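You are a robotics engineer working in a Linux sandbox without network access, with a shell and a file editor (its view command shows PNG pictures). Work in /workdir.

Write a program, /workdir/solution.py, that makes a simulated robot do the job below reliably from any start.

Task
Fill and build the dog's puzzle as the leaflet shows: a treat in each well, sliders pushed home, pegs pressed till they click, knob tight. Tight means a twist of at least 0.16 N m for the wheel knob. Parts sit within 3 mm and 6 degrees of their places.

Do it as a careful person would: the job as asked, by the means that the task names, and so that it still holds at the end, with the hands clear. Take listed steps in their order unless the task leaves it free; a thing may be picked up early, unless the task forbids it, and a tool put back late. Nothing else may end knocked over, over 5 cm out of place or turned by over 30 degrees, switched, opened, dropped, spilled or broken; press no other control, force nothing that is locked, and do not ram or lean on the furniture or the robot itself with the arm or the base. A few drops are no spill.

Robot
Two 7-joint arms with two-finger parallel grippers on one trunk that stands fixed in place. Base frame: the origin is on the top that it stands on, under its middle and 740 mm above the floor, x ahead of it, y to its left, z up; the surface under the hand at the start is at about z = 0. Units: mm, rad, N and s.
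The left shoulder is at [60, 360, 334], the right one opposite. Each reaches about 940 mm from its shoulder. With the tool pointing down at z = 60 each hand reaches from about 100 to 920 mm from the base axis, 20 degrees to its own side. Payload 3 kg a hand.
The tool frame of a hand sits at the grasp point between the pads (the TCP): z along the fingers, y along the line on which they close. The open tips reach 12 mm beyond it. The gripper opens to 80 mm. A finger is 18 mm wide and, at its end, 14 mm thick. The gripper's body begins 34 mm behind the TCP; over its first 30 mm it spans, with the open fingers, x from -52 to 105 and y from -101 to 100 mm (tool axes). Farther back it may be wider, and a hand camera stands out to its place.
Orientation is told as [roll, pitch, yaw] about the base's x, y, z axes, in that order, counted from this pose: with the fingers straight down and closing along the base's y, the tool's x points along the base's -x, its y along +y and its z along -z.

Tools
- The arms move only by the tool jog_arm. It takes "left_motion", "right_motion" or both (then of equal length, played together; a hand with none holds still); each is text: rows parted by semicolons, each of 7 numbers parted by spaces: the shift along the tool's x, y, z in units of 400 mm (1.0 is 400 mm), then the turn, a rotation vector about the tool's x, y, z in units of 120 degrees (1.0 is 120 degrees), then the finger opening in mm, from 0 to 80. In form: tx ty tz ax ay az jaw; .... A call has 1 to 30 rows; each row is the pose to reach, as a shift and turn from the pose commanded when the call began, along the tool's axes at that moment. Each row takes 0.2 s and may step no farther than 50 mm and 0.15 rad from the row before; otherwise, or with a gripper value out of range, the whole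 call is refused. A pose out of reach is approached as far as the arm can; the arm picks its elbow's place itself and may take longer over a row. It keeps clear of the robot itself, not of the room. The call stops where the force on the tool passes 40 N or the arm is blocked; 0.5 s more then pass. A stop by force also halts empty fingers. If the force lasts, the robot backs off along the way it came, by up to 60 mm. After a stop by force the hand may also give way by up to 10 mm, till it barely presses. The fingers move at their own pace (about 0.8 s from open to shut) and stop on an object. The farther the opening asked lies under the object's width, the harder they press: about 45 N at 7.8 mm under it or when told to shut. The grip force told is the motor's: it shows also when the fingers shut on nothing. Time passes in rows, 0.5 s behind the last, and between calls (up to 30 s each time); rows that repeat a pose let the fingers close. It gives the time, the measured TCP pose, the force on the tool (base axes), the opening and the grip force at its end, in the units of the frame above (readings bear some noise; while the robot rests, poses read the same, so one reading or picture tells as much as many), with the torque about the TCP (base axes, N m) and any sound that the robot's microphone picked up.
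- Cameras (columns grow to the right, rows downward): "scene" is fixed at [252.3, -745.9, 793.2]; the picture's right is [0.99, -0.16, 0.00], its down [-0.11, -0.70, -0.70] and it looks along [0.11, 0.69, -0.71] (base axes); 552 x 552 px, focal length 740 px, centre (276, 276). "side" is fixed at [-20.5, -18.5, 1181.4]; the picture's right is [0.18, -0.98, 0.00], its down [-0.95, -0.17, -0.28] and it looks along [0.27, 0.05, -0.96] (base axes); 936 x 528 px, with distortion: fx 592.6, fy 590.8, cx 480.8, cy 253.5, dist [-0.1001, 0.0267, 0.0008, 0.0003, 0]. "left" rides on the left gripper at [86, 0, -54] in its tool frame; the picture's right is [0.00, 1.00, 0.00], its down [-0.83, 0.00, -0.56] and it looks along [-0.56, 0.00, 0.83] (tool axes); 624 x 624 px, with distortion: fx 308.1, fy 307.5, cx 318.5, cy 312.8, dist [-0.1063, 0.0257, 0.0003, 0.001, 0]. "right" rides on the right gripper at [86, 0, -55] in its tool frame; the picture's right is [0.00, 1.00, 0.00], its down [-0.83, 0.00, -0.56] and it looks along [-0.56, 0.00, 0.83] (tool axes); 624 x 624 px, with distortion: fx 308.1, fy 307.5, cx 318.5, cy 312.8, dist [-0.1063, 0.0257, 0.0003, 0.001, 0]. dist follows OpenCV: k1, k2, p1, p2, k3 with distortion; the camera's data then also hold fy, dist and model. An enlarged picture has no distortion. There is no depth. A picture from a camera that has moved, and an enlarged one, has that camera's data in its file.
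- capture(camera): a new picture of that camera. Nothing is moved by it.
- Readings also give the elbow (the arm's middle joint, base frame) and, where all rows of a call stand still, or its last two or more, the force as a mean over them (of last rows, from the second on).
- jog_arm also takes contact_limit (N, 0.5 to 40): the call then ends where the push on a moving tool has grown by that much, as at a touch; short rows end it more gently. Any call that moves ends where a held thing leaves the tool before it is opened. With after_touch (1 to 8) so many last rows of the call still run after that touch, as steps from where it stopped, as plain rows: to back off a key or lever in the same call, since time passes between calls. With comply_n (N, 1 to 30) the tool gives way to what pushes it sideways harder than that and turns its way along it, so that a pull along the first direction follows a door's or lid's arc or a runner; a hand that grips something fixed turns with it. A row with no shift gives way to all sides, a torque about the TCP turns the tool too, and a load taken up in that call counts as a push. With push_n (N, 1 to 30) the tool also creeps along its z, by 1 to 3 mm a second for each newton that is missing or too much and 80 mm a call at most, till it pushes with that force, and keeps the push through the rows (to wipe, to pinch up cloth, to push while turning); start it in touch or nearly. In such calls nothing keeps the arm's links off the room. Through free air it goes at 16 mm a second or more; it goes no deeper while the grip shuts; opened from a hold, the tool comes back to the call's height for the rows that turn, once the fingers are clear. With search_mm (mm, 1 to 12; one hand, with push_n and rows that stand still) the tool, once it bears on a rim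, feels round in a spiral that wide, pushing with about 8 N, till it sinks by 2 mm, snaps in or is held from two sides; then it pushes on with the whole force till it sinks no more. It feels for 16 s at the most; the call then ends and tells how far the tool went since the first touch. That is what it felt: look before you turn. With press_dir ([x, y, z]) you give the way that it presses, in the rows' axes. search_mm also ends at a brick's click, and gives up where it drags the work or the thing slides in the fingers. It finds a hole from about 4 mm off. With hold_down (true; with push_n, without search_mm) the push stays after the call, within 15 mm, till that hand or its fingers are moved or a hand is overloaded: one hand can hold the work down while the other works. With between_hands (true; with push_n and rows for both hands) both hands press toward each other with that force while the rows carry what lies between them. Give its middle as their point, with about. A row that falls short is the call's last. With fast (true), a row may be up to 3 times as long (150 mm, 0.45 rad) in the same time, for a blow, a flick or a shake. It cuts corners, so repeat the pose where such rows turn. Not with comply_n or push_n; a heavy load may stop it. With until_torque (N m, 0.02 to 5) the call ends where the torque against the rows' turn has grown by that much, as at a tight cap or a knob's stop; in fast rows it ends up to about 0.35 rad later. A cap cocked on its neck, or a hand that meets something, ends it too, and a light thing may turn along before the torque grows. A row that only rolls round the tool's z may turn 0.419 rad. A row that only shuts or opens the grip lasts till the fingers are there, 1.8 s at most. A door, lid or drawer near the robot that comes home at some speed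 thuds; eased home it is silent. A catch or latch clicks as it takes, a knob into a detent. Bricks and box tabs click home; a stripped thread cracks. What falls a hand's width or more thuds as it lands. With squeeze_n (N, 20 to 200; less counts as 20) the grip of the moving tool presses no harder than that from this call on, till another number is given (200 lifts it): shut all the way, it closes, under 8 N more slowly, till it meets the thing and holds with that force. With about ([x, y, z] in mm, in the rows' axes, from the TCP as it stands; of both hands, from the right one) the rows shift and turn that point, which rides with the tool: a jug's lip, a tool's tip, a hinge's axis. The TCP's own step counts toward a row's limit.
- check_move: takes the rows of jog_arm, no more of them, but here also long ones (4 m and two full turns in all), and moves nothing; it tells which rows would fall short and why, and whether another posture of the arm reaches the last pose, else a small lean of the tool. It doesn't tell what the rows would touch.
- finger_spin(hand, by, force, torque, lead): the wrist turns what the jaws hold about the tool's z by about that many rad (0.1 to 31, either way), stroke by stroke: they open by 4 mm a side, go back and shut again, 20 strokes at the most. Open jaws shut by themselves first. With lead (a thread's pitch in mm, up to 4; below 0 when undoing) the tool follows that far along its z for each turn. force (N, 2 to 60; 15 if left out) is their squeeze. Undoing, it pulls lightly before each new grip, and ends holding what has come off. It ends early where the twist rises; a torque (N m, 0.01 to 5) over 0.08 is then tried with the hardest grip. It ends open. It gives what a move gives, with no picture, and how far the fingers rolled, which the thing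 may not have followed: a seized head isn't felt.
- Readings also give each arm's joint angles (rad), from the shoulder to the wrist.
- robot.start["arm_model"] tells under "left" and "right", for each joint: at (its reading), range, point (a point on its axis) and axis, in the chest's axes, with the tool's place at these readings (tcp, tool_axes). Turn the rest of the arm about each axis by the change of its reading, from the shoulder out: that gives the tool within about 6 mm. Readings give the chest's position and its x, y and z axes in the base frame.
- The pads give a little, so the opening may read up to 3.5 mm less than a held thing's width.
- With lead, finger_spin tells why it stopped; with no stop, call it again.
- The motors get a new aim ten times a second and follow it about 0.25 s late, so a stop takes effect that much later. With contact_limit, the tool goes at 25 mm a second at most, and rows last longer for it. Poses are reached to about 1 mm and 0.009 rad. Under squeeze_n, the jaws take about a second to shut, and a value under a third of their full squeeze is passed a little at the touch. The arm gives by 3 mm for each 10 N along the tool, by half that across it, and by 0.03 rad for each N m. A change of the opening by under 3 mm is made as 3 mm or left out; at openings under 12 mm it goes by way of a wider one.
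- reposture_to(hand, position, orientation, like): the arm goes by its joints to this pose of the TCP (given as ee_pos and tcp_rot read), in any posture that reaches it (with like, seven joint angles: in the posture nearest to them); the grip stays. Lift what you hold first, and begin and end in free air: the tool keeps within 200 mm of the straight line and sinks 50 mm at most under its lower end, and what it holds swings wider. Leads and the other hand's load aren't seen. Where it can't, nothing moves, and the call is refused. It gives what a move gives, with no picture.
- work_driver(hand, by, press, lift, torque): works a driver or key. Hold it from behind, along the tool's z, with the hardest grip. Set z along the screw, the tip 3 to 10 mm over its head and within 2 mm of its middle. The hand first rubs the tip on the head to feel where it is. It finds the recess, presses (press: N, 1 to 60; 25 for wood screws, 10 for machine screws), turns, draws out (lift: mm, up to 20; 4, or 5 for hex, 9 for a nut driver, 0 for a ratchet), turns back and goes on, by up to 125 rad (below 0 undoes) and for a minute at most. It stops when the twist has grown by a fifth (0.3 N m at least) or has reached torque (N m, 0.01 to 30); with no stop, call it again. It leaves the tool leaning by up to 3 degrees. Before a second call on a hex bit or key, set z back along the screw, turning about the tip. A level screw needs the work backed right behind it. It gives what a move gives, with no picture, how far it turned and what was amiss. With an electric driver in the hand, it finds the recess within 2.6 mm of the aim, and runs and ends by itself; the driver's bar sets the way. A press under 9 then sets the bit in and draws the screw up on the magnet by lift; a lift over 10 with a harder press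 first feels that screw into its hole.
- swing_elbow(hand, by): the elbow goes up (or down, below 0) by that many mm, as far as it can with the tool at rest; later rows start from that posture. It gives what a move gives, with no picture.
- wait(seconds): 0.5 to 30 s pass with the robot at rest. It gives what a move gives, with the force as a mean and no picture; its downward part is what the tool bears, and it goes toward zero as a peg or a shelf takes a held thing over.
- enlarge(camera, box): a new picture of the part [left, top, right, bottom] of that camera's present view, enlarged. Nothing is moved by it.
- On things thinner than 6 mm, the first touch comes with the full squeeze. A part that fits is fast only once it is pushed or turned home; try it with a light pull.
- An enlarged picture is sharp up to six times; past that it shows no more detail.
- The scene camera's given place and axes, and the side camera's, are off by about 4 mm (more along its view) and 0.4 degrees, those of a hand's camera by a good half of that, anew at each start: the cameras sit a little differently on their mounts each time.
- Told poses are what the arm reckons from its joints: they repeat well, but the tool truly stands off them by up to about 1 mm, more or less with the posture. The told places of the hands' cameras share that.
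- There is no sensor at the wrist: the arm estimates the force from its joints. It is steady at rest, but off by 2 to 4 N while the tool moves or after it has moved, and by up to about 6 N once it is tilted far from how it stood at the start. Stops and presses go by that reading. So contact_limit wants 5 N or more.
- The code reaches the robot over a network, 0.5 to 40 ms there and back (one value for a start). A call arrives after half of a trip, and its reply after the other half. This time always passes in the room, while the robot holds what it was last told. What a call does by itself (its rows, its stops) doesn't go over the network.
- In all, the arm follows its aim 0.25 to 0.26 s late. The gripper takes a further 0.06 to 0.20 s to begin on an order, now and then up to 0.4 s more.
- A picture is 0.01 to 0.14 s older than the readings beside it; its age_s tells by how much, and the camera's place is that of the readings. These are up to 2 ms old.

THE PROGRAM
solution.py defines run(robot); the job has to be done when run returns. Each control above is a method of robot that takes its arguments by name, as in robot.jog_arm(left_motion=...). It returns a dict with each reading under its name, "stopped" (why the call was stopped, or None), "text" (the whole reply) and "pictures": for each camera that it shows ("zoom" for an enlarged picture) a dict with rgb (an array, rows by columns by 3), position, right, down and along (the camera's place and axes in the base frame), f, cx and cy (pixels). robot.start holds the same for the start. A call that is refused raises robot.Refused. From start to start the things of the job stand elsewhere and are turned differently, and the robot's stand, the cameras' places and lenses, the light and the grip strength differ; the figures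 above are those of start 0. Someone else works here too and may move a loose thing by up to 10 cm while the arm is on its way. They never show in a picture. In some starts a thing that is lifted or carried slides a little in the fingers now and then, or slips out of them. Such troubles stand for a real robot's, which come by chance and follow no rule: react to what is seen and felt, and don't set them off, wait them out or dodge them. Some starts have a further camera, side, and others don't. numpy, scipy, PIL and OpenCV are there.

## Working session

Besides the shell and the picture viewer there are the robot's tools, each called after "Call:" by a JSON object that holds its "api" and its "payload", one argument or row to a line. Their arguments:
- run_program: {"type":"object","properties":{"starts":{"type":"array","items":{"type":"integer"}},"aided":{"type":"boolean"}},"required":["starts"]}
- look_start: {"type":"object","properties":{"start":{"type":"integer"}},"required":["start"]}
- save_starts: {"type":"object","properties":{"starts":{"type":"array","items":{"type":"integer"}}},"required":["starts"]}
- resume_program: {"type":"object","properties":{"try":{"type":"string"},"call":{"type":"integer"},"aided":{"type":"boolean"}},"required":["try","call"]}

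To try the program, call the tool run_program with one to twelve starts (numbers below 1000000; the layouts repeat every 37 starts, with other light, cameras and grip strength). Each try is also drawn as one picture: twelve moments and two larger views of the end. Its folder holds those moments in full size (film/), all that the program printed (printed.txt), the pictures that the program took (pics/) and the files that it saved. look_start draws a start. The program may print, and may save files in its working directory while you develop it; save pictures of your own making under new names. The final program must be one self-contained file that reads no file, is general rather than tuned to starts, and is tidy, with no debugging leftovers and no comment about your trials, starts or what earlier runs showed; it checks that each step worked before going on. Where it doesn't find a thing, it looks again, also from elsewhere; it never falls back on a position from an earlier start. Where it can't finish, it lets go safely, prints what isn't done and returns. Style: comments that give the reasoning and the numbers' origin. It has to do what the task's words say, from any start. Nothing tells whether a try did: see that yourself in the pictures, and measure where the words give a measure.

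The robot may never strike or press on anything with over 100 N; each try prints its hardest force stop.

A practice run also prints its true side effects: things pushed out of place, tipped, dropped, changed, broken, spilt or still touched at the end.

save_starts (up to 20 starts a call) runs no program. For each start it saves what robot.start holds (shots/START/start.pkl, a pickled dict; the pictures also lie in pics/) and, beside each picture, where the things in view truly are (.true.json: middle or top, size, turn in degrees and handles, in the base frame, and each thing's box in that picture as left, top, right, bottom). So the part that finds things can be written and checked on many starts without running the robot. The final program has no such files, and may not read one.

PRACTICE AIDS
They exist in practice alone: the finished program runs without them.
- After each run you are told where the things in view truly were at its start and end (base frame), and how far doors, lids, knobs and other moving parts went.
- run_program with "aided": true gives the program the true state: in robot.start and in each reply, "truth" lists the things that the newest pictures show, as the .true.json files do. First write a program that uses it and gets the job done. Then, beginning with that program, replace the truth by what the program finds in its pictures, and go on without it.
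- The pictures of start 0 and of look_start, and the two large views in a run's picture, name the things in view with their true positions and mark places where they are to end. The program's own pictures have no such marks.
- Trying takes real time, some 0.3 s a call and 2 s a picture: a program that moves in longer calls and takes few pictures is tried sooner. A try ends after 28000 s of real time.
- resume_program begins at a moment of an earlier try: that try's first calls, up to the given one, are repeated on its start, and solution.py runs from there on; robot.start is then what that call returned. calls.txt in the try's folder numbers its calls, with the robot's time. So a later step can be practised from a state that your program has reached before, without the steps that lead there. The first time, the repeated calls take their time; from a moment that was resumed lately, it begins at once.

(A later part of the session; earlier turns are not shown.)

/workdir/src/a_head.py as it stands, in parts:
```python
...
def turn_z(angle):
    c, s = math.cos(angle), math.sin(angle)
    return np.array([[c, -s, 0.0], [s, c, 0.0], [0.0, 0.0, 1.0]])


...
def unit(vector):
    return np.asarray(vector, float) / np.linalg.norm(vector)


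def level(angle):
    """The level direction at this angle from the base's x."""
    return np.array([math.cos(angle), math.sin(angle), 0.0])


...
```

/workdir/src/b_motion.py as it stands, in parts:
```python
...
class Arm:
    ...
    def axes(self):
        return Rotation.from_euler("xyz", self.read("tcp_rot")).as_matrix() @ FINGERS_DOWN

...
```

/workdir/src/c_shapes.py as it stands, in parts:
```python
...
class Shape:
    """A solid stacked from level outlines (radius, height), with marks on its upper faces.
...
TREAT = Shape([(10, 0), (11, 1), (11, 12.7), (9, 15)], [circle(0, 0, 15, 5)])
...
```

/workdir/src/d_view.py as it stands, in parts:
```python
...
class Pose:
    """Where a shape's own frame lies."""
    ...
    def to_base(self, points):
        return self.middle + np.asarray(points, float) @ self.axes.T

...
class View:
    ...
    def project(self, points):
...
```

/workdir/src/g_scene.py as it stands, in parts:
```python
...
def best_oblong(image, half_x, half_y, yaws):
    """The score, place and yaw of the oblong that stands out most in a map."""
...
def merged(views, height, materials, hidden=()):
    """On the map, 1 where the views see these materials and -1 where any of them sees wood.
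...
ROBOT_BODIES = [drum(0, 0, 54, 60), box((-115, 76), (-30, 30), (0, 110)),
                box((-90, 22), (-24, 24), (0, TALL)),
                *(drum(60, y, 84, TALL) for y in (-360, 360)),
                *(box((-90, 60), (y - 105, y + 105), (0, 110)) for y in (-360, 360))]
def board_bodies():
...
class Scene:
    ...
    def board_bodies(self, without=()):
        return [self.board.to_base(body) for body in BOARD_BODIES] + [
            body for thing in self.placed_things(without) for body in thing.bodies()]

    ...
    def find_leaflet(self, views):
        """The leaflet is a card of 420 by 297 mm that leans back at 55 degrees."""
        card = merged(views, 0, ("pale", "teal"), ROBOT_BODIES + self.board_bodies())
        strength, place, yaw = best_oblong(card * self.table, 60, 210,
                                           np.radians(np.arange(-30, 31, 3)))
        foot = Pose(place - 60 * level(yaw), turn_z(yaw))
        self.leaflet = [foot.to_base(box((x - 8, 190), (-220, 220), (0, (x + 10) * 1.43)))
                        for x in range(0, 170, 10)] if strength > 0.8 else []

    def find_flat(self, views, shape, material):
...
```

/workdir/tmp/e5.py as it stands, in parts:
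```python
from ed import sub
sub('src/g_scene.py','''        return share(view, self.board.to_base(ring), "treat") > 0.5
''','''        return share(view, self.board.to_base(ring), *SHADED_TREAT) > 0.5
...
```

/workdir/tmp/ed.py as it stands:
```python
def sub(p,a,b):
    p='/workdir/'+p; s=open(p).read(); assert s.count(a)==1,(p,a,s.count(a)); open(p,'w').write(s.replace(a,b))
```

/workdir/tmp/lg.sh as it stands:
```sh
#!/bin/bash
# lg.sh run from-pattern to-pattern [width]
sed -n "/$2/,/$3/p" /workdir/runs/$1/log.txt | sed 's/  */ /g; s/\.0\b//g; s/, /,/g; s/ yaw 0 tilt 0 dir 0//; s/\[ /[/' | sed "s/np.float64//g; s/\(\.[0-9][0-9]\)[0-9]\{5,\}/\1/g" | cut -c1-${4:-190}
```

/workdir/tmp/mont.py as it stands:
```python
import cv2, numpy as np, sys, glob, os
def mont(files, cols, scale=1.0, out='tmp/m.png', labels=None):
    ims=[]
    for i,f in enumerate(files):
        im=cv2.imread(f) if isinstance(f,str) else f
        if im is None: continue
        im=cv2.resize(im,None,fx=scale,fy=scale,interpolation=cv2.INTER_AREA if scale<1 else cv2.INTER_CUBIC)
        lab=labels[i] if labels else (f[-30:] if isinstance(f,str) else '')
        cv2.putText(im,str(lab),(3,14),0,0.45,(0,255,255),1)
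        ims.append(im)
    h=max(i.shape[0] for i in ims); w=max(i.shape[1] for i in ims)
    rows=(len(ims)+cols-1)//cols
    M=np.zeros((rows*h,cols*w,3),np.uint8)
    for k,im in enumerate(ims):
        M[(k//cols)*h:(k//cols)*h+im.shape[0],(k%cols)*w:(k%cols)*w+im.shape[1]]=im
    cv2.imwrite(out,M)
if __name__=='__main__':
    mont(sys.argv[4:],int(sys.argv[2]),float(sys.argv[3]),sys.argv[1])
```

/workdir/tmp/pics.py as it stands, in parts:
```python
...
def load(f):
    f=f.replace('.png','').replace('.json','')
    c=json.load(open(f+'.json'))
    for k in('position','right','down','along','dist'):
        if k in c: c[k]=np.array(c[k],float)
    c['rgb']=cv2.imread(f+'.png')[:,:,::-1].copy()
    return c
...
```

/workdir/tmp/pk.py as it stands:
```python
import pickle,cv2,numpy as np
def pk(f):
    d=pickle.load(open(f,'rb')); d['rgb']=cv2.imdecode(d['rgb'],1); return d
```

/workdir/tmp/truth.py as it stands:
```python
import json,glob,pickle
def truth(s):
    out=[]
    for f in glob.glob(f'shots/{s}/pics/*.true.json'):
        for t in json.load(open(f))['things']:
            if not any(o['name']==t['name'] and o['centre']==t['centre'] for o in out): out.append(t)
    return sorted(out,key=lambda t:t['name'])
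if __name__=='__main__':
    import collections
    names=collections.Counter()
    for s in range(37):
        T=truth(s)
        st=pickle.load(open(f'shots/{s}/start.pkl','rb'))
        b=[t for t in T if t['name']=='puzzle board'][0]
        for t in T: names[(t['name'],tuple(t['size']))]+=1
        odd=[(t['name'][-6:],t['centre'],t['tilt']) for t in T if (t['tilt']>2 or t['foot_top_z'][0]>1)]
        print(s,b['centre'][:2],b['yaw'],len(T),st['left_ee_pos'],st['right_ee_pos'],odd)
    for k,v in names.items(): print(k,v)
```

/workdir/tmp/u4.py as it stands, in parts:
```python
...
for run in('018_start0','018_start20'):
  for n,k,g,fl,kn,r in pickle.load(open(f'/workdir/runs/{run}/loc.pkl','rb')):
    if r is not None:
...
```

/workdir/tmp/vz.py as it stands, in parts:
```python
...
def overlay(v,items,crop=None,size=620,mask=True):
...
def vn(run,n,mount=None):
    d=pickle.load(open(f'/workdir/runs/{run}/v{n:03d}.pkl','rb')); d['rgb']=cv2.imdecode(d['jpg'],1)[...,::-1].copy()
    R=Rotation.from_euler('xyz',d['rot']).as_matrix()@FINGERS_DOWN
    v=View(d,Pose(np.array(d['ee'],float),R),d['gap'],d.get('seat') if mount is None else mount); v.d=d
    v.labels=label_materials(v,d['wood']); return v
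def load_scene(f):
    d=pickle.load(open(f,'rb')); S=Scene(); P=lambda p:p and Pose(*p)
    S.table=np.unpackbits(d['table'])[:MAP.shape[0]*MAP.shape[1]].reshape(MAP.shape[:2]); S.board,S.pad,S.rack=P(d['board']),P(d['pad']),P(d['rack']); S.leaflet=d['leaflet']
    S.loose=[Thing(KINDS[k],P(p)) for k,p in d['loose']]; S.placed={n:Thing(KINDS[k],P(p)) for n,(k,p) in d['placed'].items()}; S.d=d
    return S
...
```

```bash
cd /workdir; ls runs | tr '\n' ' '; cat > tmp/k10.py <<'E'
from vz import *
ims=[]
runs=[r for r in sorted(os.listdir('/workdir/runs')) if os.path.exists(f'/workdir/runs/{r}/scene.pkl') and r[:3] in('019','020','021','022','023','018','017')]
seen=set()
for run in runs[::-1]:
    s=run.split('start')[1]
    if s in seen: continue
    seen.add(s)
    try:
        S=load_scene(f'/workdir/runs/{run}/scene.pkl'); V=[vn(run,n) for n in (1,2,3)]
    except Exception as e: print(run,e); continue
    card=merged(V,0,("pale","teal"),ROBOT_BODIES+S.board_bodies())
    yaws=np.radians(np.arange(-30,31,3))
    c2=np.where(card>0,1,-1)*S.table.astype(int)
    print(run,[v.d['f'] for v in V])
    for nm,img,d in (('old',card*S.table,60),('neg60',c2,60),('neg90',c2,90)):
        st,pl,yaw=best_oblong(img,d,210,yaws); print('   ',nm,round(st,2),(pl-d*level(yaw)).round(),round(math.degrees(yaw)))
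    im=np.dstack([(c2+1)*127]*3).astype(np.uint8)[::-1,::-1].copy(); ims.append(im)
mont(ims,3,0.8,'o.png')
E
cd tmp; python k10.py
```

```text
003_start0 004_start0 005_start0 006_start0 007_start0 008_start0 009_start0 010_start11 010_start17 010_start19 010_start2 010_start7 010_start9 011_start2 011_start20 011_start24 011_start9 013_start0 013_start111 013_start37 013_start74 014_start0 014_start111 014_start37 014_start74 015_start37 016_start0 016_start111 016_start37 016_start74 017_start0 017_start17 017_start20 017_start9 018_start0 018_start17 018_start20 018_start9 019_start0 019_start17 019_start2 019_start9 020_start0 021_start0 022_start0 023_start0 023_start17 023_start24 023_start32 023_start32 [308.1, 308.1, 308.1]
    old 1.22 [624.  21.   0.] -3
    neg60 1.22 [624.  21.   0.] -3
    neg90 1.34 [624.  20.   0.] -3
023_start24 [308.1, 308.1, 308.1]
    old 1.21 [630.  15.   0.] 0
    neg60 1.21 [630.  15.   0.] 0
    neg90 1.38 [633.  15.   0.] 0
023_start17 [308.1, 308.1, 308.1]
    old 1.25 [597. -63.   0.] 6
    neg60 1.25 [597. -63.   0.] 6
    neg90 1.26 [597. -60.   0.] 6
023_start0 [308.1, 308.1, 308.1]
    old 1.14 [267. 231.   0.] 3
    neg60 1.14 [612.  99.   0.] 3
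    neg90 1.16 [612.  97.   0.] 3
019_start9 [308.1, 308.1, 308.1]
    old 1.09 [217. 552.   0.] 9
    neg60 1.08 [633. 141.   0.] 3
    neg90 1.17 [636. 141.   0.] 0
019_start2 [308.1, 308.1, 308.1]
    old 1.15 [ 570. -168.    0.] -6
    neg60 1.15 [ 570. -168.    0.] -6
    neg90 1.27 [ 573. -168.    0.] -6
018_start20 [308.1, 308.1, 308.1]
    old 1.05 [ 540. -255.    0.] 0
    neg60 1.04 [ 540. -255.    0.] 0
    neg90 1.02 [ 540. -255.    0.] 0
```

```bash
cd /workdir/tmp; python - <<'E'
from ed import sub
sub('src/g_scene.py','''        """The leaflet is a card of 420 by 297 mm that leans back at 55 degrees."""
        card = merged(views, 0, ("pale", "teal"), ROBOT_BODIES + self.board_bodies())
        strength, place, yaw = best_oblong(card * self.table, 60, 210,
                                           np.radians(np.arange(-30, 31, 3)))
        foot = Pose(place - 60 * level(yaw), turn_z(yaw))''','''        """The leaflet is a card of 420 by 297 mm that leans back at 55 degrees.

        It hides at least 180 mm of the table behind its foot, which nothing else that is pale does.
        """
        card = merged(views, 0, ("pale", "teal"), ROBOT_BODIES + self.board_bodies()) > 0
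        strength, place, yaw = best_oblong(np.where(card, 1, -1) * self.table, 90, 210,
                                           np.radians(np.arange(-30, 31, 3)))
        foot = Pose(place - 90 * level(yaw), turn_z(yaw))''')
E
cd ..; grep -v '^\[' runs/023_start17/log.txt; tmp/lg.sh 023_start17 '==== treat 4 attempt 0' '==== treat 6 attempt 0' 230 | head -120
```

```text
treat 4: the treat is no longer where it was seen
treat 4: the treat is no longer where it was seen
treat 5: the treat can't be put there as it is held
treat 5: the treat can't be put there as it is held
treat 8: the fingers met something on their way down to the treat
wheel: the wheel slipped out of the fingers
The puzzle is filled and built.
[87.4] ==== treat 4 attempt 0 call 82
[87.4] plan treat [394.1,164.8,12.1] yaw -152.6 tilt 39 dir 113 -> ((4.5),'right',None) 1.5s
[98.4] approach right [391.7,170.3,22.3] yaw 113 lean 30 hover 82.29 cost 1.15 ok q [0.8,0.8,0.4,1.6,-0.7,1.3,-0.5]
[98.4] locate v43 treat [372,198,7.5] -> [369.4,200.5,7.5] 0.88 0.97 [([368,202,8],4,0)] 0.2s
treat 4: the treat is no longer where it was seen
[100.6] ==== treat 4 attempt 1 call 87
[100.6] plan treat [369.4,200.5,7.5] -> ((5.09),'right',None) 1.0s
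[104.6] approach right [374.3,200.5,20.8] yaw -0 lean 55 hover 80.81 cost 1.38 ok q [0.6,1.1,0.3,1.2,0.4,1.6,0.8]
[104.6] locate v45 treat [348,228,7.5] -> [349.2,227.8,7.5] 0.87 0.97 [([350,227,8],7,0)] 0.2s
treat 4: the treat is no longer where it was seen
[106.2] ==== treat 4 attempt 2 call 91
[106.2] plan treat [349.2,227.8,7.5] -> ((4.99),'right',None) 0.9s
[109.4] approach right [354.2,227.8,20.8] yaw -0 lean 55 hover 80.81 cost 1.28 ok q [0.7,1.1,0.3,1.1,0.4,1.6,0.8]
[109.4] locate v47 treat [349.2,227.8,7.5] -> [349.3,227.1,7.5] 0.89 0.98 [([350,227,8],7,0)] 0.3s
[109.4] plan treat [349.3,227.1,7.5] -> ((4.84),'right',None) 1.0s
[113] lower right err [-0.8,-0.4,0.7] F [1,1.3,-3]
[116.7] grip treat gap 20.1 load [-9,0,11.5] 
[119.8] approach right [398.2,-223.9,56.7] yaw -60 lean 55 hover 116.66 cost 3.63 ok q [-0,0.2,0.1,2.5,0.9,1.2,0.4]
[119.8] board [48] [273.4,-166.5] -175.48 score 0.79 moved [-0.3,0.8] [([274,-168,37],-176,0)]
[119.8] load v49 [-7.4,0.1,10.4] change [1.6,0.1,-1.2] [0,0,-0] score [0.76,0.87,0.88] base [395.3,-219.6,105] yaw -59.8 tilt 0 dir 29 [([395,-220,103],-53,0)]
[122.3] lower right err [-0.7,0.3,0.2] F [-0.3,2.7,0.9]
[124.1] board [50] [273,-167.1] -175.5 score 0.76 moved [-0.4,-0.6] [([274,-168,37],-176,0)]
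[124.1] inspect v50 treat 4 -> [-118,62,16] [([-117.5,61.3,16],124.5,0)]
[124.1] ==== treat 5 attempt 0 call 106
[124.1] plan treat [313.9,365.7,7.5] -> ((5.71),'right',None) 0.5s
[128.2] approach right [318.2,363.2,20.8] yaw -30 lean 55 hover 80.81 cost 1.38 ok q [0.8,1.1,0.4,1.1,0.7,1.1,1.1]
[128.2] locate v52 treat [313.9,365.7,7.5] -> [315.4,363.8,7.5] 0.86 0.98 [([316,363,8],-34,0)] 0.2s
[128.2] plan treat [315.4,363.8,7.5] -> ((5.5),'right',None) 0.8s
[131.6] lower right err [0.3,0,-0.8] F [-0.6,1.8,-1.5]
[133.8] grip treat gap 20.1 load [-7.3,-0,11.5] 
[136.2] approach right [163.9,-234.5,57.1] yaw 45 lean 55 hover 117.06 cost 4.34 ok q [0.4,0,0.4,2.8,0,1.3,0]
[136.2] board [53] [273.5,-168.1] -175.61 score 0.84 moved [0.5,-1.1] [([274,-168,37],-176,0)]
[136.2] load v54 [-6,0,9.9] change [1.4,0,-1.6] [-0,0,0] score [0.76,0.87,0.88] base [161,-237.7,107.4] yaw 75.2 tilt 0 dir 7 [([161,-238,106],42,0)]
treat 5: the treat can't be put there as it is held
[137.3] set_down
[139.9] approach right [302.8,32.8,19.4] yaw 45 lean 52 hover 79.41 cost 1.08 ok q [0.6,0.7,0.4,1.8,-0.1,1.6,0.3]
[139.9] load v56 [-5.9,0,10] change [0.1,0,0.1] [-0,0,0] score [0.87,0.87,0.88] base [301.2,29.7,69] yaw 75.1 tilt 4 dir -141 [([301,30,67],41,3)]
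[142.5] lower right err [-0.2,0,1.2] F [0,-1.3,0.5]
[145] locate v58 treat [299.7,30.1,7.5] -> [299.6,30.3,7.5] 0.92 0.98 [([300,30,8],42,0)] 0.2s
[145] ==== treat 5 attempt 1 call 126
[145] plan treat [299.6,30.3,7.5] -> ((5.42),'right',None) 0.7s
[148.1] approach right [303.1,33.7,20.8] yaw 45 lean 55 hover 80.81 cost 1.13 ok q [0.6,0.8,0.4,1.7,-0.1,1.6,0.3]
[148.1] locate v60 treat [299.6,30.3,7.5] -> [299.7,30.1,7.5] 0.92 0.98 [([300,30,8],42,0)] 0.3s
[148.1] plan treat [299.7,30.1,7.5] -> ((5.42),'right',None) 1.0s
[151.7] lower right err [0.1,-0,-0.1] F [-0.8,-2.1,-1.7]
[154.7] grip treat gap 20.1 load [-7.7,0,11.5] 
[156.3] approach right [164.1,-235.5,57.1] yaw 45 lean 55 hover 117.06 cost 4.32 ok q [0.4,0,0.4,2.8,0,1.3,0]
[156.3] board [61] [273.8,-167.6] -175.59 score 0.84 moved [0.3,0.5] [([274,-168,37],-176,0)]
[156.3] load v62 [-6.4,-0.1,10.3] change [1.4,-0.1,-1.1] [0,0,0] score [0.8,0.89,0.89] base [161.4,-238.4,104.6] yaw -0.2 tilt 0 dir -159 [([161,-239,104],42,0)]
treat 5: the treat can't be put there as it is held
[157.5] set_down
[159.2] approach right [299.9,33,20] yaw 45 lean 52 hover 80 cost 1.08 ok q [0.6,0.7,0.4,1.8,-0.1,1.6,0.3]
[159.2] load v64 [-6.5,-0,10.2] change [-0.1,0.1,-0.1] [0,0,0] score [0.87,0.86,0.87] base [296,31.4,68.2] yaw 0.4 tilt 3 dir -136 [([296,30,67],42,3)]
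[162.6] lower right err [0.3,0.1,0.9] F [-0.1,-1.1,1.1]
[164.4] locate v66 treat [297.3,30.1,7.5] -> [297.1,29.9,7.5] 0.92 0.98 [([297,30,8],42,0)] 0.2s
[164.4] ==== treat 5 attempt 2 call 146
[164.4] plan treat [297.1,29.9,7.5] -> ((5.41),'right',None) 0.7s
[168] approach right [300.5,33.4,20.8] yaw 45 lean 55 hover 80.81 cost 1.13 ok q [0.6,0.8,0.4,1.7,-0.1,1.6,0.3]
[168] locate v68 treat [297.1,29.9,7.5] -> [297.2,30,7.5] 0.92 0.98 [([297,30,8],42,0)] 0.1s
[168] plan treat [297.2,30,7.5] -> ((5.41),'right',None) 0.5s
[171] lower right err [-0.2,-0.2,-0.2] F [-0.3,-1,-2.6]
[173.4] grip treat gap 20.1 load [-8,0,11.4] 
[175] approach right [164.2,-235.2,57.1] yaw 45 lean 55 hover 117.06 cost 4.29 ok q [0.4,0,0.4,2.8,0,1.3,0]
[175] board [69] [273.7,-167.7] -175.61 score 0.83 moved [-0,-0] [([274,-168,37],-176,0)]
[175] load v70 [-6.7,-0,10.4] change [1.3,-0,-1] [-0,0,0] score [0.8,0.87,0.88] base [160.8,-238.7,106.2] yaw 0.1 tilt 0 dir 45 [([161,-239,105],42,0)]
[177.4] lower right err [0,0.4,0] F [-1.3,-1,-2.4]
[179.7] board [71] [272.9,-168.4] -175.75 score 0.74 moved [-0.8,-0.7] [([274,-168,37],-176,0)]
[179.7] inspect v71 treat 5 -> [118,62,16] [([116.8,61.1,16],216.7,0)]
[179.7] ==== treat 6 attempt 0 call 161
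```

```bash
cd /workdir; tmp/lg.sh 023_start17 '==== treat 8 attempt 0' '==== first slider attempt 0' 230 | head -120
```

```text
[223.5] ==== treat 8 attempt 0 call 195
[223.5] plan treat [218.8,95.1,11.1] yaw 1.1 tilt 91 dir -89 -> ((6.06),'left',None) 1.8s
[227.5] approach left [219,82.6,16] yaw -89 lean 50 hover 76.01 cost 1.21 ok q [0.8,0.4,0.4,2.4,-0.4,1.3,-0]
[227.5] locate v85 treat [218.8,95.1,11.1] -> [221.1,96.1,11.3] yaw -178.9 tilt 94 dir 91 0.68 0.78 [([220,94,11],-179,90)] 0.4s
[227.5] plan treat [221.1,96.1,11.3] yaw -178.9 tilt 94 dir 91 -> ((7.8),'right',None) 1.7s
[239.5] approach right [220.9,108.8,22] yaw 91 lean 50 hover 81.98 cost 3.45 ok q [0.7,0.9,0.8,1.7,-0.6,1.8,0.1]
[239.5] locate v87 treat [221.1,96.1,11.3] -> [220.4,94.3,11.1] yaw -178.9 tilt 90 dir 91 0.72 0.98 [([220,94,11],-179,90)] 0.6s
[239.5] plan treat [220.4,94.3,11.1] yaw -178.9 tilt 90 dir 91 -> ((6.48),'right',None) 1.6s
[245.1] call jog_arm right {'contact_limit': 8} stopped in row 6 (right hand): the force on the tool changed by as much as was asked; the commanded pose now lies on the row's line,as far along as the tool got at [220.5,106.4,20.6]
[245.1] lower right err [0.4,-0.1,4.2] F [-1.8,-1.7,-0.3]
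treat 8: the fingers met something on their way down to the treat
[246.4] ==== treat 8 attempt 1 call 205
[246.4] search treat True
[246.4] locate v89 treat [458.9,-249.8,27.5] -> None 0.5s
[246.4] locate v90 treat [222,93,7.5] -> [220.4,93.5,11.1] yaw 1.4 tilt 92 dir -89 0.77 0.96 [([220,94,11],-179,90)] 0.3s
[246.4] plan treat [220.4,93.5,11.1] yaw 1.4 tilt 92 dir -89 -> ((6.38),'left',None) 2.2s
[250.8] call swing_elbow right {'by': 32.04} right hand out of reach,approached as far as the arm can: row 1 at [221.2,106.9,160.7] F [-2.6,-0.7,-1.6] q3 0.77
[260.4] approach left [220.7,81,16] yaw -89 lean 50 hover 76.01 cost 1.5 ok q [0.8,0.4,0.4,2.4,-0.4,1.3,-0]
[260.4] locate v92 treat [220.4,93.5,11.1] -> [220.2,95.7,11.6] yaw -177.8 tilt 98 dir 92 0.74 0.87 [([220,94,11],-179,90)] 0.6s
[260.4] plan treat [220.2,95.7,11.6] yaw -177.8 tilt 98 dir 92 -> ((9.01),'right',([252,27,0.5],1.57,1.30)) 1.8s
[271.9] approach right [219.9,104.3,18.5] yaw 92 lean 15 hover 78.52 cost 1.57 ok q [0.6,0.5,0.7,2.2,-0.6,0.9,0.1]
[271.9] locate v94 treat [220.2,95.7,11.6] -> [220.6,94.1,11] yaw 1.2 tilt 90 dir -89 0.84 0.96 [([220,94,11],-179,90)] 0.3s
[271.9] plan treat [220.6,94.1,11] yaw 1.2 tilt 90 dir -89 -> ((6.31),'left',None) 2.1s
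[283.5] approach left [220.9,81.6,16] yaw -89 lean 50 hover 76.01 cost 1.49 ok q [0.8,0.4,0.4,2.4,-0.4,1.3,-0]
[283.5] locate v96 treat [220.6,94.1,11] -> [220.6,94.9,11.3] yaw 0.9 tilt 89 dir -89 0.77 0.93 [([220,94,11],-179,90)] 0.5s
[283.5] plan treat [220.6,94.9,11.3] yaw 0.9 tilt 89 dir -89 -> ((5.52),'left',None) 1.3s
[288.1] lower left err [-0,0.2,-0.8] F [1.3,3.4,-1.4]
[290.3] grip treat gap 20.1 load [-0.1,-0,14.9] 
[292.4] approach left [222.2,-103.4,47.6] yaw -150 lean -34 hover 107.56 cost 3.87 ok q [0.1,0.5,1,2.4,0.3,0.4,-1.9]
[292.4] board [97] [274.5,-167.4] -175.64 score 0.67 moved [0.9,0] [([274,-168,37],-176,0)]
[292.4] load v98 [-2.6,0,16.8] change [-2.5,0,1.9] [-0,-0,-0] score [0.78,0.85,0.8] base [213.8,-109.1,93.8] yaw -59.7 tilt 0 dir -139 [([215,-109,95],132,1)]
[295.5] lower left err [0.2,0.4,0.1] F [1.5,0.2,1.4]
[298.9] call swing_elbow left {'by': 29.75} at [225,-101.1,107.8] F [2.8,0.5,1.3] q3 0.62
[300.3] approach left [215.8,-107.7,46.6] yaw 180 lean 17 hover 106.62 cost 0.3 ok q [1.1,0.3,0.1,2.4,-0.7,0.5,-1.2]
[300.3] board [99] [273.3,-167.2] -175.92 score 0.72 moved [-1.2,0.2] [([274,-168,37],-176,0)]
[300.3] inspect v99 treat 8 -> [54,-64,16] [([50.8,-64,16],307.9,0)]
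[300.3] ==== wheel attempt 0 call 235
[300.3] plan wheel [465.5,57.1,11] yaw -94.5 tilt 0 dir 0 -> ((0.42),'left',None) 0.1s
[303.7] approach left [465.5,57.1,20.5] yaw -90 lean -0 hover 80.5 cost 0.18 ok q [0.7,0.3,-0.1,2.4,0.1,0.4,-1]
[303.7] locate v101 wheel [465.5,57.1,11] -> [466,56.8,11] yaw -94.4 tilt 0 dir 0 0.67 0.96 [([467,56,11],-95,0)] 0.4s
[303.7] plan wheel [466,56.8,11] yaw -94.4 tilt 0 dir 0 -> ((0.25),'left',None) 0.2s
[307] lower left err [0,-0.4,-0.7] F [1.6,0.4,-0.3]
[309.3] call jog_arm left {} stopped in row 2 (left hand): the held thing left the tool; the commanded pose is now the measured one at [466.1,56.7,90.1] F [1.7,-0.1,0.3] q3 -0.07
wheel: the wheel slipped out of the fingers
[310.2] ==== wheel attempt 1 call 243
[310.2] search wheel True
[312.4] board [103] [274,-167.1] -175.78 score 0.82 moved [0.8,0.1] [([274,-168,37],-176,0)]
[316] locate v106 wheel [465,60,11] -> [465.6,55.8,11] yaw -88.6 tilt 0 dir 0 0.69 0.96 [([466,55,11],-89,0)] 0.4s
[316] plan wheel [465.6,55.8,11] yaw -88.6 tilt 0 dir 0 -> ((0.41),'left',None) 0.2s
[319.8] approach left [465.6,55.8,20.5] yaw -45 lean -0 hover 80.5 cost 0.16 ok q [0.6,0.3,0,2.4,-0,0.4,-0.1]
[319.8] locate v108 wheel [465.6,55.8,11] -> [465.6,56.2,11] yaw -88.8 tilt 0 dir 0 0.76 0.97 [([466,55,11],-89,0)] 0.1s
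[319.8] plan wheel [465.6,56.2,11] yaw -88.8 tilt 0 dir 0 -> ((0.25),'left',None) 0.1s
[322.8] lower left err [-0.1,0.2,0] F [1.1,0.8,-0.2]
[324.8] grip wheel gap 28.9 load [-0.2,-0,9.6] 
[326.9] approach left [277.1,-206.8,51.6] yaw -132 lean -0 hover 111.6 cost 0.2 ok q [0.9,0.5,0.3,2,-0.3,0.7,-0.9]
[326.9] board [109] [274.2,-166.9] -175.93 score 0.72 moved [0.1,0.1] [([274,-168,37],-176,0)]
[326.9] load v110 [0,-0.1,9.9] change [0.2,-0.1,0.3] [0,0,-0] score [0.72,0.72,0.71] base [276.2,-206.3,102.1] yaw -175.9 tilt 0 dir 87 [([276,-207,102],-176,1)]
[330.5] lower left err [0.1,0,0.2] F [2,0.9,0.5]
[333.1] board [111] [274,-167.5] -176 score 0.71 moved [-0.2,-0.5] [([274,-168,37],-176,0)]
[333.1] inspect v111 wheel -> [-0.7,39.4,42] yaw 0.6 tilt 0 dir 0 0.76 [-0.7,39.4,42] yaw 0.6 tilt 0 dir 0 [([-0.2,40.7,42],0,0)]
[333.1] ==== collar attempt 0 call 266
[333.1] plan collar [399.9,145.9,4.5] -> ((0.76),'left',None) 0.2s
[335.9] approach left [399.9,145.9,14.5] yaw -90 lean -0 hover 74.5 cost 0.16 ok q [0.4,0.2,0.1,2.7,-0.1,0.3,-0.9]
[335.9] locate v114 collar [399.9,145.9,4.5] -> [400.7,144.9,4.5] 0.92 0.83 [([401,145,5],-117,0)] 0.2s
[335.9] plan collar [400.7,144.9,4.5] -> ((0.61),'left',None) 0.2s
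[338.6] lower left err [-0.1,-0.7,0.1] F [0.9,0.1,0.8]
[340.4] grip collar gap 22.4 load [0.8,0,10.2] 
[342.5] approach left [276.4,-208.1,67.7] yaw -120 lean -0 hover 127.7 cost 0.6 ok q [0.9,0.5,0.3,2,-0.2,0.7,-0.7]
[342.5] board [115] [274.2,-167.3] -175.88 score 0.81 moved [0.2,0.1] [([274,-168,37],-176,0)]
[342.5] load v116 [1,0.2,10.4] change [0.1,0.2,0.2] [0,0,-0] score [0.95,0.96,0.96] base [277,-207.1,118.2] yaw -30.2 tilt 0 dir 105 [([277,-208,119],-147,0)]
[345.6] lower left err [-0.9,-0.5,-0.1] F [2,-0.1,0.1]
[347.4] board [117] [275.6,-167.2] -175.27 score 0.59 moved [1.4,0.1] [([274,-168,37],-176,0)]
[347.4] inspect v117 collar -> None 0.59 [-0.2,0,0] yaw -0 tilt 0 dir 0 [([1.9,40.8,58],28.3,0)]
[350.1] approach left [278.9,-207.1,90.5] yaw -60 lean 17 hover 150.52 cost 0.76 ok q [1,0.6,0.2,1.7,-0.1,1.2,0.2]
[350.1] board [118] [274,-167.2] -175.73 score 0.82 moved [-1.5,-0.1] [([274,-168,37],-176,0)]
[350.1] inspect v118 collar -> [-0.1,39.9,57.5] 0.88 [-0.1,39.9,57.5] yaw 0 tilt 0 dir 0 [([0.1,40.9,58],28.7,0)]
[350.1] ==== knob attempt 0 call 284
[350.1] plan knob [467.5,371.7,9.5] -> ((0.36),'left',None) 0.1s
[353.4] approach left [467.5,371.7,17] yaw 15 lean -0 hover 77 cost 0.16 ok q [0.4,0.2,-0.3,2.7,0.2,0.3,0.1]
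[353.4] locate v121 knob [467.5,371.7,9.5] -> [467.7,370.8,9.5] 0.75 0.97 [] 0.1s
[353.4] plan knob [467.7,370.8,9.5] -> ((0.22),'left',None) 0.1s
[356.4] lower left err [-0.1,-0.5,1] F [1.5,0.4,-0.2]
[358.2] grip knob gap 33 load [-0.2,0,8.5] 
[361.3] approach left [276.9,-207,88.4] yaw -60 lean -0 hover 148.4 cost 0.04 ok q [1.1,0.4,0.2,2,-0.1,0.7,0.2]
[361.3] board [122] [274,-167.4] -175.78 score 0.77 moved [0,-0.2] [([274,-168,37],-176,0)]
[361.3] load v123 [-1.3,0.2,10.7] change [-1.1,0.2,2.2] [0,-0,0] score [0.71,0.95,0.96] base [279.4,-208.2,138.6] yaw -74.9 tilt 0 dir 120 []
[364.5] lower left err [0.3,0.3,0.4] F [0.7,0.5,-0.7]
[373.4] call finger_spin left {'by': 3.14,'force': 15,'torque': 0.25,'lead': 1.25} fingers rolled: 3.142 | strokes: 2 at [277.4,-207.3,84.5] F [0.8,0.7,-0.3] q3 0.79
[375.2] board [124] [273.8,-167.6] -175.93 score 0.7 moved [-0.2,-0.2] [([274,-168,37],-176,0)]
[375.2] inspect v124 knob -> [-1.6,42,79.5] 0.68 [-1.6,42,79.5] yaw 0 tilt 0 dir 0 []
[377] call swing_elbow left {'by': 32.32} at [277.8,-207.6,150.3] F [1.3,-0.3,0.5] q3 0.37
[378.5] approach left [276.7,-207.5,83] yaw -165 lean -0 hover 143 cost 0.44 ok q [1.1,0.4,0.1,2,-0.1,0.7,-1.6]
[378.5] board [126] [273.8,-167.4] -176.02 score 0.73 moved [-0.1,0.2] [([274,-168,37],-176,0)]
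[381.6] lower left err [0.7,-0.4,-0.3] F [0.1,1.3,-0.1]
[448.4] call finger_spin left {'by': 31,'force': 15,'torque': 0.25,'lead': 1.25} fingers rolled: 17.977 | strokes: 7 at [276.7,-206.5,79.4] F [0.6,0.6,0.2] q3 0.9
[512.7] call finger_spin left {'by': 31,'force': 15,'torque': 0.25,'lead': 1.25} fingers rolled: 15.708 | strokes: 6 at [275.7,-206.5,75.9] F [2.2,0.5,1.2] q3 0.94
[537.4] call finger_spin left {'by': 31,'force': 15,'torque': 0.25,'lead': 1.25} fingers rolled: 0.733 | strokes: 2 | stopped: the twist at the wrist rose to the torque asked for at [275.6,-207.2,75.1] F [1.2,0,1.2] q3 0.45
[539.4] board [127] [274.7,-165.8] -175.5 score 0.6 moved [0.9,1.6] [([273,-167,37],-176,0)]
[539.4] inspect v127 knob -> [1.4,39.2,71.5] 0.78 [1.4,39.2,71.5] yaw 0 tilt 0 dir 0 []
[539.4] ==== first slider attempt 0 call 315
```

```bash
cd /workdir/tmp; cat > k11.py <<'E'
from vz import *
run='023_start17'
L=pickle.load(open(f'/workdir/runs/{run}/loc.pkl','rb'))
ims=[]
for n,k,g,fl,kn,res in L:
    if k=='treat' and res and (abs(res[1][2,2])<0.9 or n in(47,52,58)):
        v=vn(run,n); p=Pose(*res); im=overlay(v,[(TREAT,p)],1.6,300,False); raw=overlay(v,[(Shape([(11,0),(11,15)]),p)],1.6,300,False)
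        uv=v.project(p.to_base(TREAT.hull)); c=(uv.max(0)+uv.min(0))/2; w=int((uv.max(0)-uv.min(0)).max()*0.8)
        x,y=c.astype(int); cr=cv2.resize(v.rgb[max(0,y-w):y+w,max(0,x-w):x+w,::-1],(300,300))
        cv2.putText(cr,f"v{n} cos {unit(v.camera.middle-p.middle)@p.axes[:,2]:.2f}",(5,20),0,0.6,(255,255,255),2); ims+=[cr]
mont(ims,5,1,'o.png')
E
python k11.py; cd ..; for s in 17 24 32; do grep 'inspect.*treat' runs/023_start$s/log.txt | sed 's/.*-> //' | tr '\n' ' '; echo; done
```

```text
[0.0, 71.0, 16.0] yaw 0.0 tilt 0 dir 0 [([0.7, 71.5, 16.0], 204.6, 0)] [-26.8, 24.5, 16.0] yaw 0.0 tilt 0 dir 0 [([-27.3, 25.2, 16.0], 309.0, 0)] [26.8, 24.5, 16.0] yaw 0.0 tilt 0 dir 0 [([26.7, 24.8, 16.0], 269.7, 0)] [-118.0, 62.0, 16.0] yaw 0.0 tilt 0 dir 0 [([-117.5, 61.3, 16.0], 124.5, 0)] [118.0, 62.0, 16.0] yaw 0.0 tilt 0 dir 0 [([116.8, 61.1, 16.0], 216.7, 0)] [-54.0, -64.0, 16.0] yaw 0.0 tilt 0 dir 0 [([-52.6, -62.1, 16.0], 253.8, 0)] [0.0, -64.0, 16.0] yaw 0.0 tilt 0 dir 0 [([-2.1, -63.4, 16.0], 205.7, 0)] [54.0, -64.0, 16.0] yaw 0.0 tilt 0 dir 0 [([50.8, -64.0, 16.0], 307.9, 0)] 
[0.0, 71.0, 16.0] yaw 0.0 tilt 0 dir 0 [([-0.0, 70.8, 16.0], 17.1, 0)] [-26.8, 24.5, 16.0] yaw 0.0 tilt 0 dir 0 [([-26.7, 23.7, 16.0], -166.0, 0)] [26.8, 24.5, 16.0] yaw 0.0 tilt 0 dir 0 [([26.3, 23.6, 16.0], 82.1, 0)] [-118.0, 62.0, 16.0] yaw 0.0 tilt 0 dir 0 [([-113.8, 63.8, 16.0], 166.1, 0)] [118.0, 62.0, 16.0] yaw 0.0 tilt 0 dir 0 [([116.9, 61.8, 16.0], -12.0, 0)] [-54.0, -64.0, 16.0] yaw 0.0 tilt 0 dir 0 [([-54.4, -64.1, 16.0], -90.8, 0)] [0.0, -64.0, 16.0] yaw 0.0 tilt 0 dir 0 [([0.6, -64.2, 16.0], -143.9, 0)] [54.0, -64.0, 16.0] yaw 0.0 tilt 0 dir 0 [([54.7, -64.9, 16.0], -119.9, 0)] 
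[0.0, 71.0, 16.0] yaw 0.0 tilt 0 dir 0 [([1.1, 70.6, 16.0], -44.0, 0)] [-26.8, 24.5, 16.0] yaw 0.0 tilt 0 dir 0 [([-26.7, 23.5, 16.0], 167.0, 0)] [26.8, 24.5, 16.0] yaw 0.0 tilt 0 dir 0 [([27.3, 25.1, 16.0], 110.0, 0)] [-118.0, 62.0, 16.0] yaw 0.0 tilt 0 dir 0 [([-117.6, 62.1, 16.0], -97.9, 0)] [118.0, 62.0, 16.0] yaw 0.0 tilt 0 dir 0 [([120.1, 60.6, 16.0], 5.1, 0)] [-54.0, -64.0, 16.0] yaw 0.0 tilt 0 dir 0 [([-53.2, -63.6, 16.0], -71.0, 0)] [0.0, -64.0, 16.0] yaw 0.0 tilt 0 dir 0 [([-1.4, -63.9, 16.0], 116.9, 0)] [54.0, -64.0, 16.0] yaw 0.0 tilt 0 dir 0 [([53.0, -65.7, 16.0], 35.0, 0)] 
```

View /workdir/tmp/o.png

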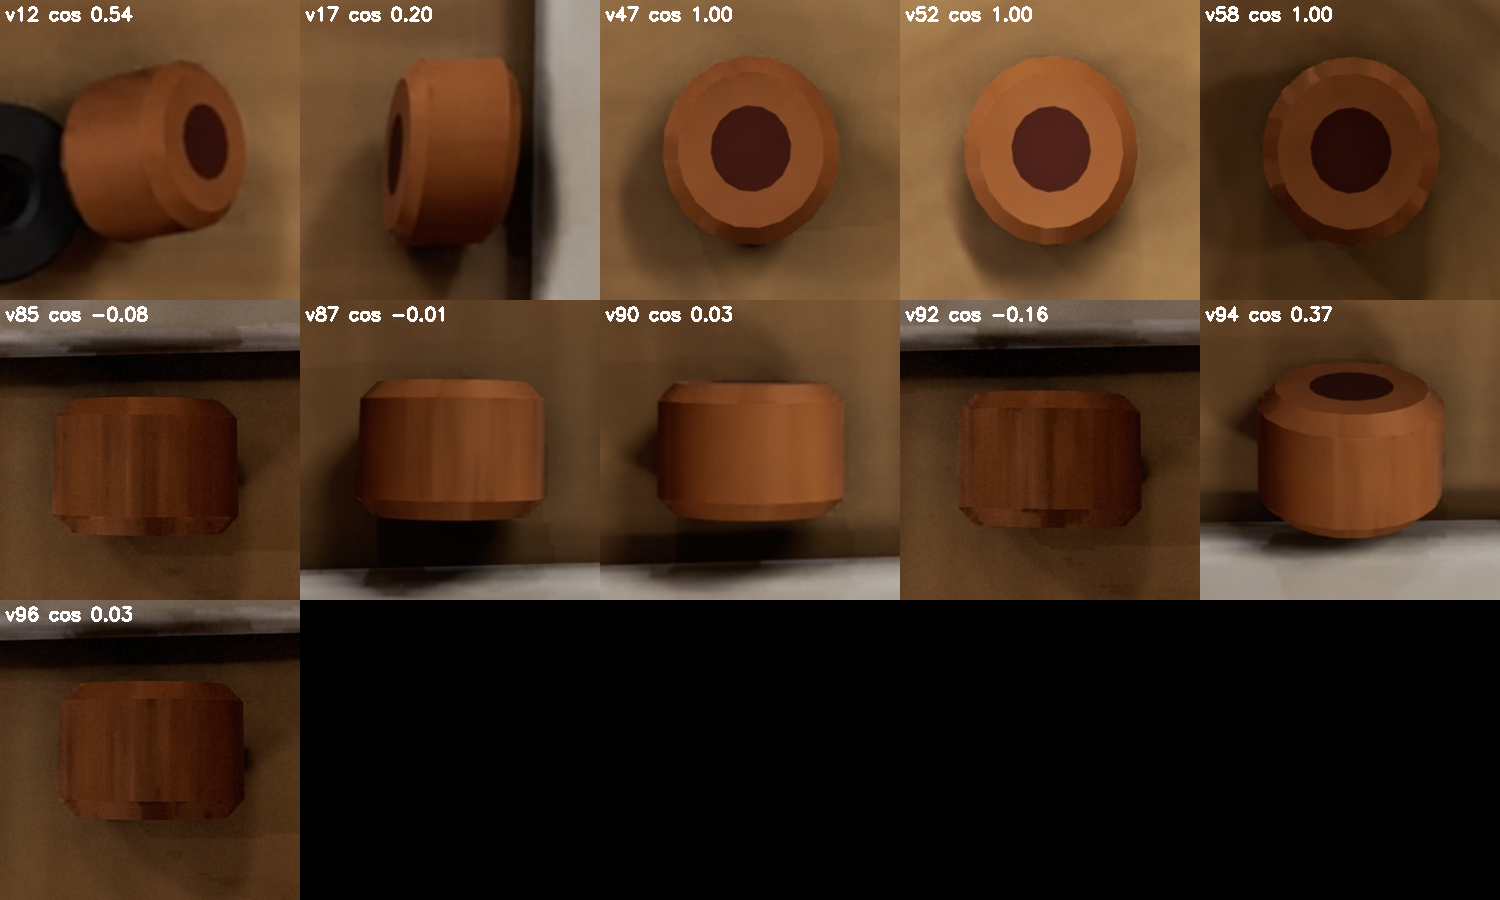

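```bash
cd /workdir; tmp/lg.sh 023_start24 '==== treat 4 attempt 0' '==== treat 6 attempt 0' 230 | head -40; tmp/lg.sh 023_start32 '==== treat 4 attempt 0' '==== treat 6 attempt 0' 230 | head -40; python - <<'E'
import json
d=json.load(open('/workdir/shots/0/pics/000_scene.true.json')) if False else None
E
ls shots/0 shots/0/pics; cat shots/0/pics/*scene*.true.json | head -c 2500
```

```text
[82.7] ==== treat 4 attempt 0 call 81
[82.7] plan treat [540.1,255.1,7.5] -> ((4.14),'right',None) 0.5s
[86.3] approach right [542.2,252.9,20.9] yaw -45 lean 30 hover 80.9 cost 0.79 ok q [0.6,1.1,0.3,1,0.3,1,1.4]
[86.3] locate v42 treat [540.1,255.1,7.5] -> [539.4,254.2,7.5] 0.92 0.97 [([540,254,8],89,0)] 0.3s
[86.3] plan treat [539.4,254.2,7.5] -> ((3.99),'right',None) 0.6s
[89.6] lower right err [0.1,-0.9,-0.9] F [0.2,-0.3,1.1]
[91.8] grip treat gap 19.8 load [-3.6,0,13.5] 
[93.9] approach right [137.6,43.2,57.3] yaw -0 lean 30 hover 117.29 cost 3.3 ok q [0.4,0.2,0.8,2.6,0.6,0.7,0.8]
[93.9] board [43] [248,-24.9] -3.13 score 0.87 moved [-0.4,0.2] [([248,-25,37],-3,0)]
[93.9] load v44 [-0.8,-0.1,11.8] change [2.8,-0.1,-1.7] [0,2.7,-0] score [0.77,0.8,0.85] base [133,42.2,106.6] yaw 45 tilt 2 dir 0 [([134,42,103],134,0)]
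[95.4] approach right [135.2,44.4,56.1] yaw 30 lean 13 hover 116.12 cost 3.6 ok q [0.5,0.1,0.8,2.6,0.1,0.6,0.7]
[95.4] board [45] [248.2,-25.1] -3.23 score 0.85 moved [0.2,-0.2] [([248,-25,37],-3,0)]
[95.4] load v46 [-1,-0,11.6] change [-0.2,0.1,-0.2] [-0,0,-0] score [0.79,0.79,0.8] base [133.8,44.3,104.4] yaw 76 tilt 14 dir -149 [([136,45,102],162,17)]
[97.6] lower right err [-0.2,-0.6,0.1] F [-0.5,0.5,-0.5]
[99.5] board [47] [248.2,-24.9] -3.11 score 0.86 moved [-0.1,0.3] [([248,-25,37],-3,0)]
[99.5] inspect v47 treat 4 -> [-118,62,16] [([-113.8,63.8,16],166.1,0)]
[99.5] ==== treat 5 attempt 0 call 99
[99.5] plan treat [366.5,384.8,12] yaw 44.8 tilt 37 dir -13 -> ((4.06),'left',None) 0.6s
[106.9] approach left [372.1,383.6,22.3] yaw -13 lean 30 hover 82.29 cost 1.18 ok q [-0,0.1,-0,2.6,-0.2,0.9,-0.1]
[106.9] locate v49 treat [366.5,384.8,12] -> [366,384.8,11.9] yaw 44.8 tilt 37 dir -13 0.82 0.94 [([367,385,11],20,36)] 0.2s
[106.9] plan treat [366,384.8,11.9] yaw 44.8 tilt 37 dir -13 -> ((3.58),'left',None) 0.9s
[110.9] lower left err [0.4,-0.1,-0.1] F [-3.3,-1.2,1.8]
[113.3] grip treat gap 19.8 load [0.4,-0,11.9] 
[115.4] approach left [368.6,31.4,55.4] yaw -45 lean -7 hover 115.41 cost 2.87 ok q [0.4,0.1,0.4,2.6,-0.2,0.3,0.2]
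[115.4] board [50] [248.1,-24.5] -3.06 score 0.78 moved [-0.1,0.3] [([248,-25,37],-3,0)]
[115.4] load v51 [-2.2,-0,13.5] change [-2.6,-0,1.6] [0,-1.5,0] score [0.75,0.76,0.8] base [370.4,28.9,102.2] yaw 7 tilt 2 dir 126 [([369,30,103],-17,1)]
[118] lower left err [0.3,-1.2,0.1] F [-0.2,-0.4,1.7]
[120] board [52] [248,-24.5] -3.03 score 0.78 moved [-0.1,0] [([248,-25,37],-3,0)]
[120] inspect v52 treat 5 -> [118,62,16] [([116.9,61.8,16],-12,0)]
[120] ==== treat 6 attempt 0 call 115
[89.2] ==== treat 4 attempt 0 call 86
[89.2] plan treat [390,432.9,7.5] -> ((5.3),'right',None) 0.9s
[93.5] approach right [391.2,428.5,22] yaw -75 lean 50 hover 81.98 cost 1.73 ok q [0.9,1.2,0.4,1.1,0.8,0.4,1.6]
[93.5] locate v46 treat [390,432.9,7.5] -> [390.4,433.2,7.5] 0.85 0.98 [([390,434,8],179,0)] 0.2s
[93.5] plan treat [390.4,433.2,7.5] -> ((5.14),'right',None) 0.7s
[96.9] lower right err [-0.1,-0.2,-0.3] F [0.4,-1.1,-0.2]
[99.3] grip treat gap 20 load [-7.7,-0,12.9] 
[101.4] approach right [139.3,71.9,57] yaw -0 lean 50 hover 117.01 cost 3.55 ok q [0.5,0.4,0.6,2.3,0.7,1,0.6]
[101.4] board [47] [245.5,-2.5] -6.05 score 0.91 moved [0.2,-0.4] [([246,-2,37],-6,0)]
[101.4] load v48 [-6.2,0,12.2] change [1.5,0,-0.7] [0,0,-0] score [0.79,0.85,0.88] base [134.3,71.1,103.8] yaw 75.2 tilt 0 dir -54 [([134,72,102],-106,0)]
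[104] lower right err [0.4,0.3,0.3] F [0.9,0.3,-0.6]
[106.4] board [49] [245.3,-2.2] -6.08 score 0.89 moved [-0.2,0.3] [([246,-2,37],-6,0)]
[106.4] inspect v49 treat 4 -> [-118,62,16] [([-117.6,62.1,16],-97.9,0)]
[106.4] ==== treat 5 attempt 0 call 101
[106.4] plan treat [304.8,455,7.5] -> ((5.28),'right',None) 1.3s
[110.7] approach right [307.1,451,22] yaw -60 lean 50 hover 81.98 cost 1.71 ok q [1,1.2,0.4,1,0.7,0.6,1.5]
[110.7] locate v51 treat [304.8,455,7.5] -> [305.5,454.8,7.5] 0.85 0.98 [([305,455,8],-35,0)] 0.2s
[110.7] plan treat [305.5,454.8,7.5] -> ((5.07),'right',None) 0.8s
[114.2] lower right err [-0.5,-0.2,-0.3] F [1.2,-1.3,-0.1]
[116.7] grip treat gap 19.9 load [-8.1,0,12.7] 
[118.7] approach right [373.1,44.7,57] yaw -30 lean 50 hover 117.01 cost 3.54 ok q [0.3,0.5,0.3,2.1,0.7,1.1,0.7]
[118.7] board [52] [245.1,-2.6] -6.18 score 0.85 moved [-0.2,-0.4] [([246,-2,37],-6,0)]
[118.7] load v53 [-6.4,-0,11.9] change [1.7,-0,-0.8] [0,2.4,-0] score [0.8,0.84,0.85] base [368.6,46.7,104.8] yaw 29.9 tilt 2 dir -28 [([369,47,103],-5,0)]
[121.3] lower right err [-0.6,0.1,-0.1] F [0.8,-0.9,0.2]
[123.2] board [54] [245.2,-2.4] -6.12 score 0.84 moved [0.1,0.2] [([246,-2,37],-6,0)]
[123.2] inspect v54 treat 5 -> [118,62,16] [([120.1,60.6,16],5.1,0)]
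[123.2] ==== treat 6 attempt 0 call 116
shots/0:
pics
start.pkl

shots/0/pics:
000_left.json
000_left.png
000_left.true.json
000_right.json
000_right.png
000_right.true.json
000_scene.json
000_scene.png
000_scene.true.json
000_side.json
000_side.png
000_side.true.json
{"time_s": 0.0, "things": [{"name": "puzzle board", "centre": [388.0, 20.0, 37.0], "size": [310.0, 210.0, 74.0], "yaw": -90.0, "tilt": 0, "foot_top_z": [0.0, 74.0], "box": [206, 191, 379, 365]}, {"name": "round dog treat", "centre": [565.0, 263.0, 8.0], "size": [22.0, 22.0, 15.0], "yaw": 44.0, "tilt": 0, "foot_top_z": [0.0, 15.0], "box": [355, 159, 368, 172]}, {"name": "round dog treat", "centre": [369.0, 200.0, 11.0], "size": [22.0, 22.0, 15.0], "yaw": -3.0, "tilt": 90, "foot_top_z": [-4.0, 26.0], "box": [249, 191, 263, 199]}, {"name": "round dog treat", "centre": [570.0, 72.0, 8.0], "size": [22.0, 22.0, 15.0], "yaw": 163.0, "tilt": 0, "foot_top_z": [0.0, 15.0], "box": [386, 231, 401, 245]}, {"name": "round dog treat", "centre": [138.0, 262.0, 8.0], "size": [22.0, 22.0, 15.0], "yaw": -97.0, "tilt": 0, "foot_top_z": [0.0, 15.0], "box": [108, 183, 122, 197]}, {"name": "round dog treat", "centre": [184.0, 343.0, 8.0], "size": [22.0, 22.0, 15.0], "yaw": -36.0, "tilt": 0, "foot_top_z": [0.0, 15.0], "box": [134, 152, 148, 165]}, {"name": "round dog treat", "centre": [479.0, 378.0, 8.0], "size": [22.0, 22.0, 15.0], "yaw": -174.0, "tilt": 0, "foot_top_z": [0.0, 15.0], "box": [295, 126, 307, 139]}, {"name": "round dog treat", "centre": [214.0, 102.0, 8.0], "size": [22.0, 22.0, 15.0], "yaw": 12.0, "tilt": 0, "foot_top_z": [0.0, 15.0], "box": [158, 242, 173, 257]}, {"name": "round dog treat", "centre": [234.0, 54.0, 8.0], "size": [22.0, 22.0, 15.0], "yaw": 79.0, "tilt": 0, "foot_top_z": [0.0, 15.0], "box": [173, 262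, 188, 278]}, {"name": "window wheel", "centre": [479.0, 261.0, 11.0], "size": [101.0, 101.0, 22.0], "yaw": -86.0, "tilt": 0, "foot_top_z": [0.0, 22.0], "box": [284, 154, 343, 192]}, {"name": "wheel collar", "centre": [575.0, 531.0, 5.0], "size": [24.0, 23.0, 9.0], "yaw": -65.0, "tilt": 0, "foot_top_z": [0.0, 9.0], "box": [328, 81, 341, 91]}, {"name": "puzzle slider", "centre": [537.0, -69.0, 14.0], "size": [40.0, 44.0, 27.0], "yaw": -169.0, "tilt": 0, "foot_top_z": [0.0, 27.0], "box": [380, 290, 415, 323]}, {"name": "puzzle slider", "centre": [378.0, -194.0, 14.0], "size": [40.0, 44.0, 27.0], "yaw": 78.0, "tilt": 0, "foot_top_z": [0.0, 27.0], "box": [288, 378, 323, 407]}, {"name": "red cone", "centre": [555.0, -332.0, 21.0], "size": [38.0, 38.0, 41.0], "yaw": 95.0, "tilt": 0, "foot_top_z": [0.0, 41.0], "box": [456, 444, 489, 480]}, {"name": "yellow cone", "centre": [538.0, -207.0, 21.0], "size": [38.0, 38.0, 41.0], "yaw": 9.0, "tilt": 0, "foot_top_z": [0
```

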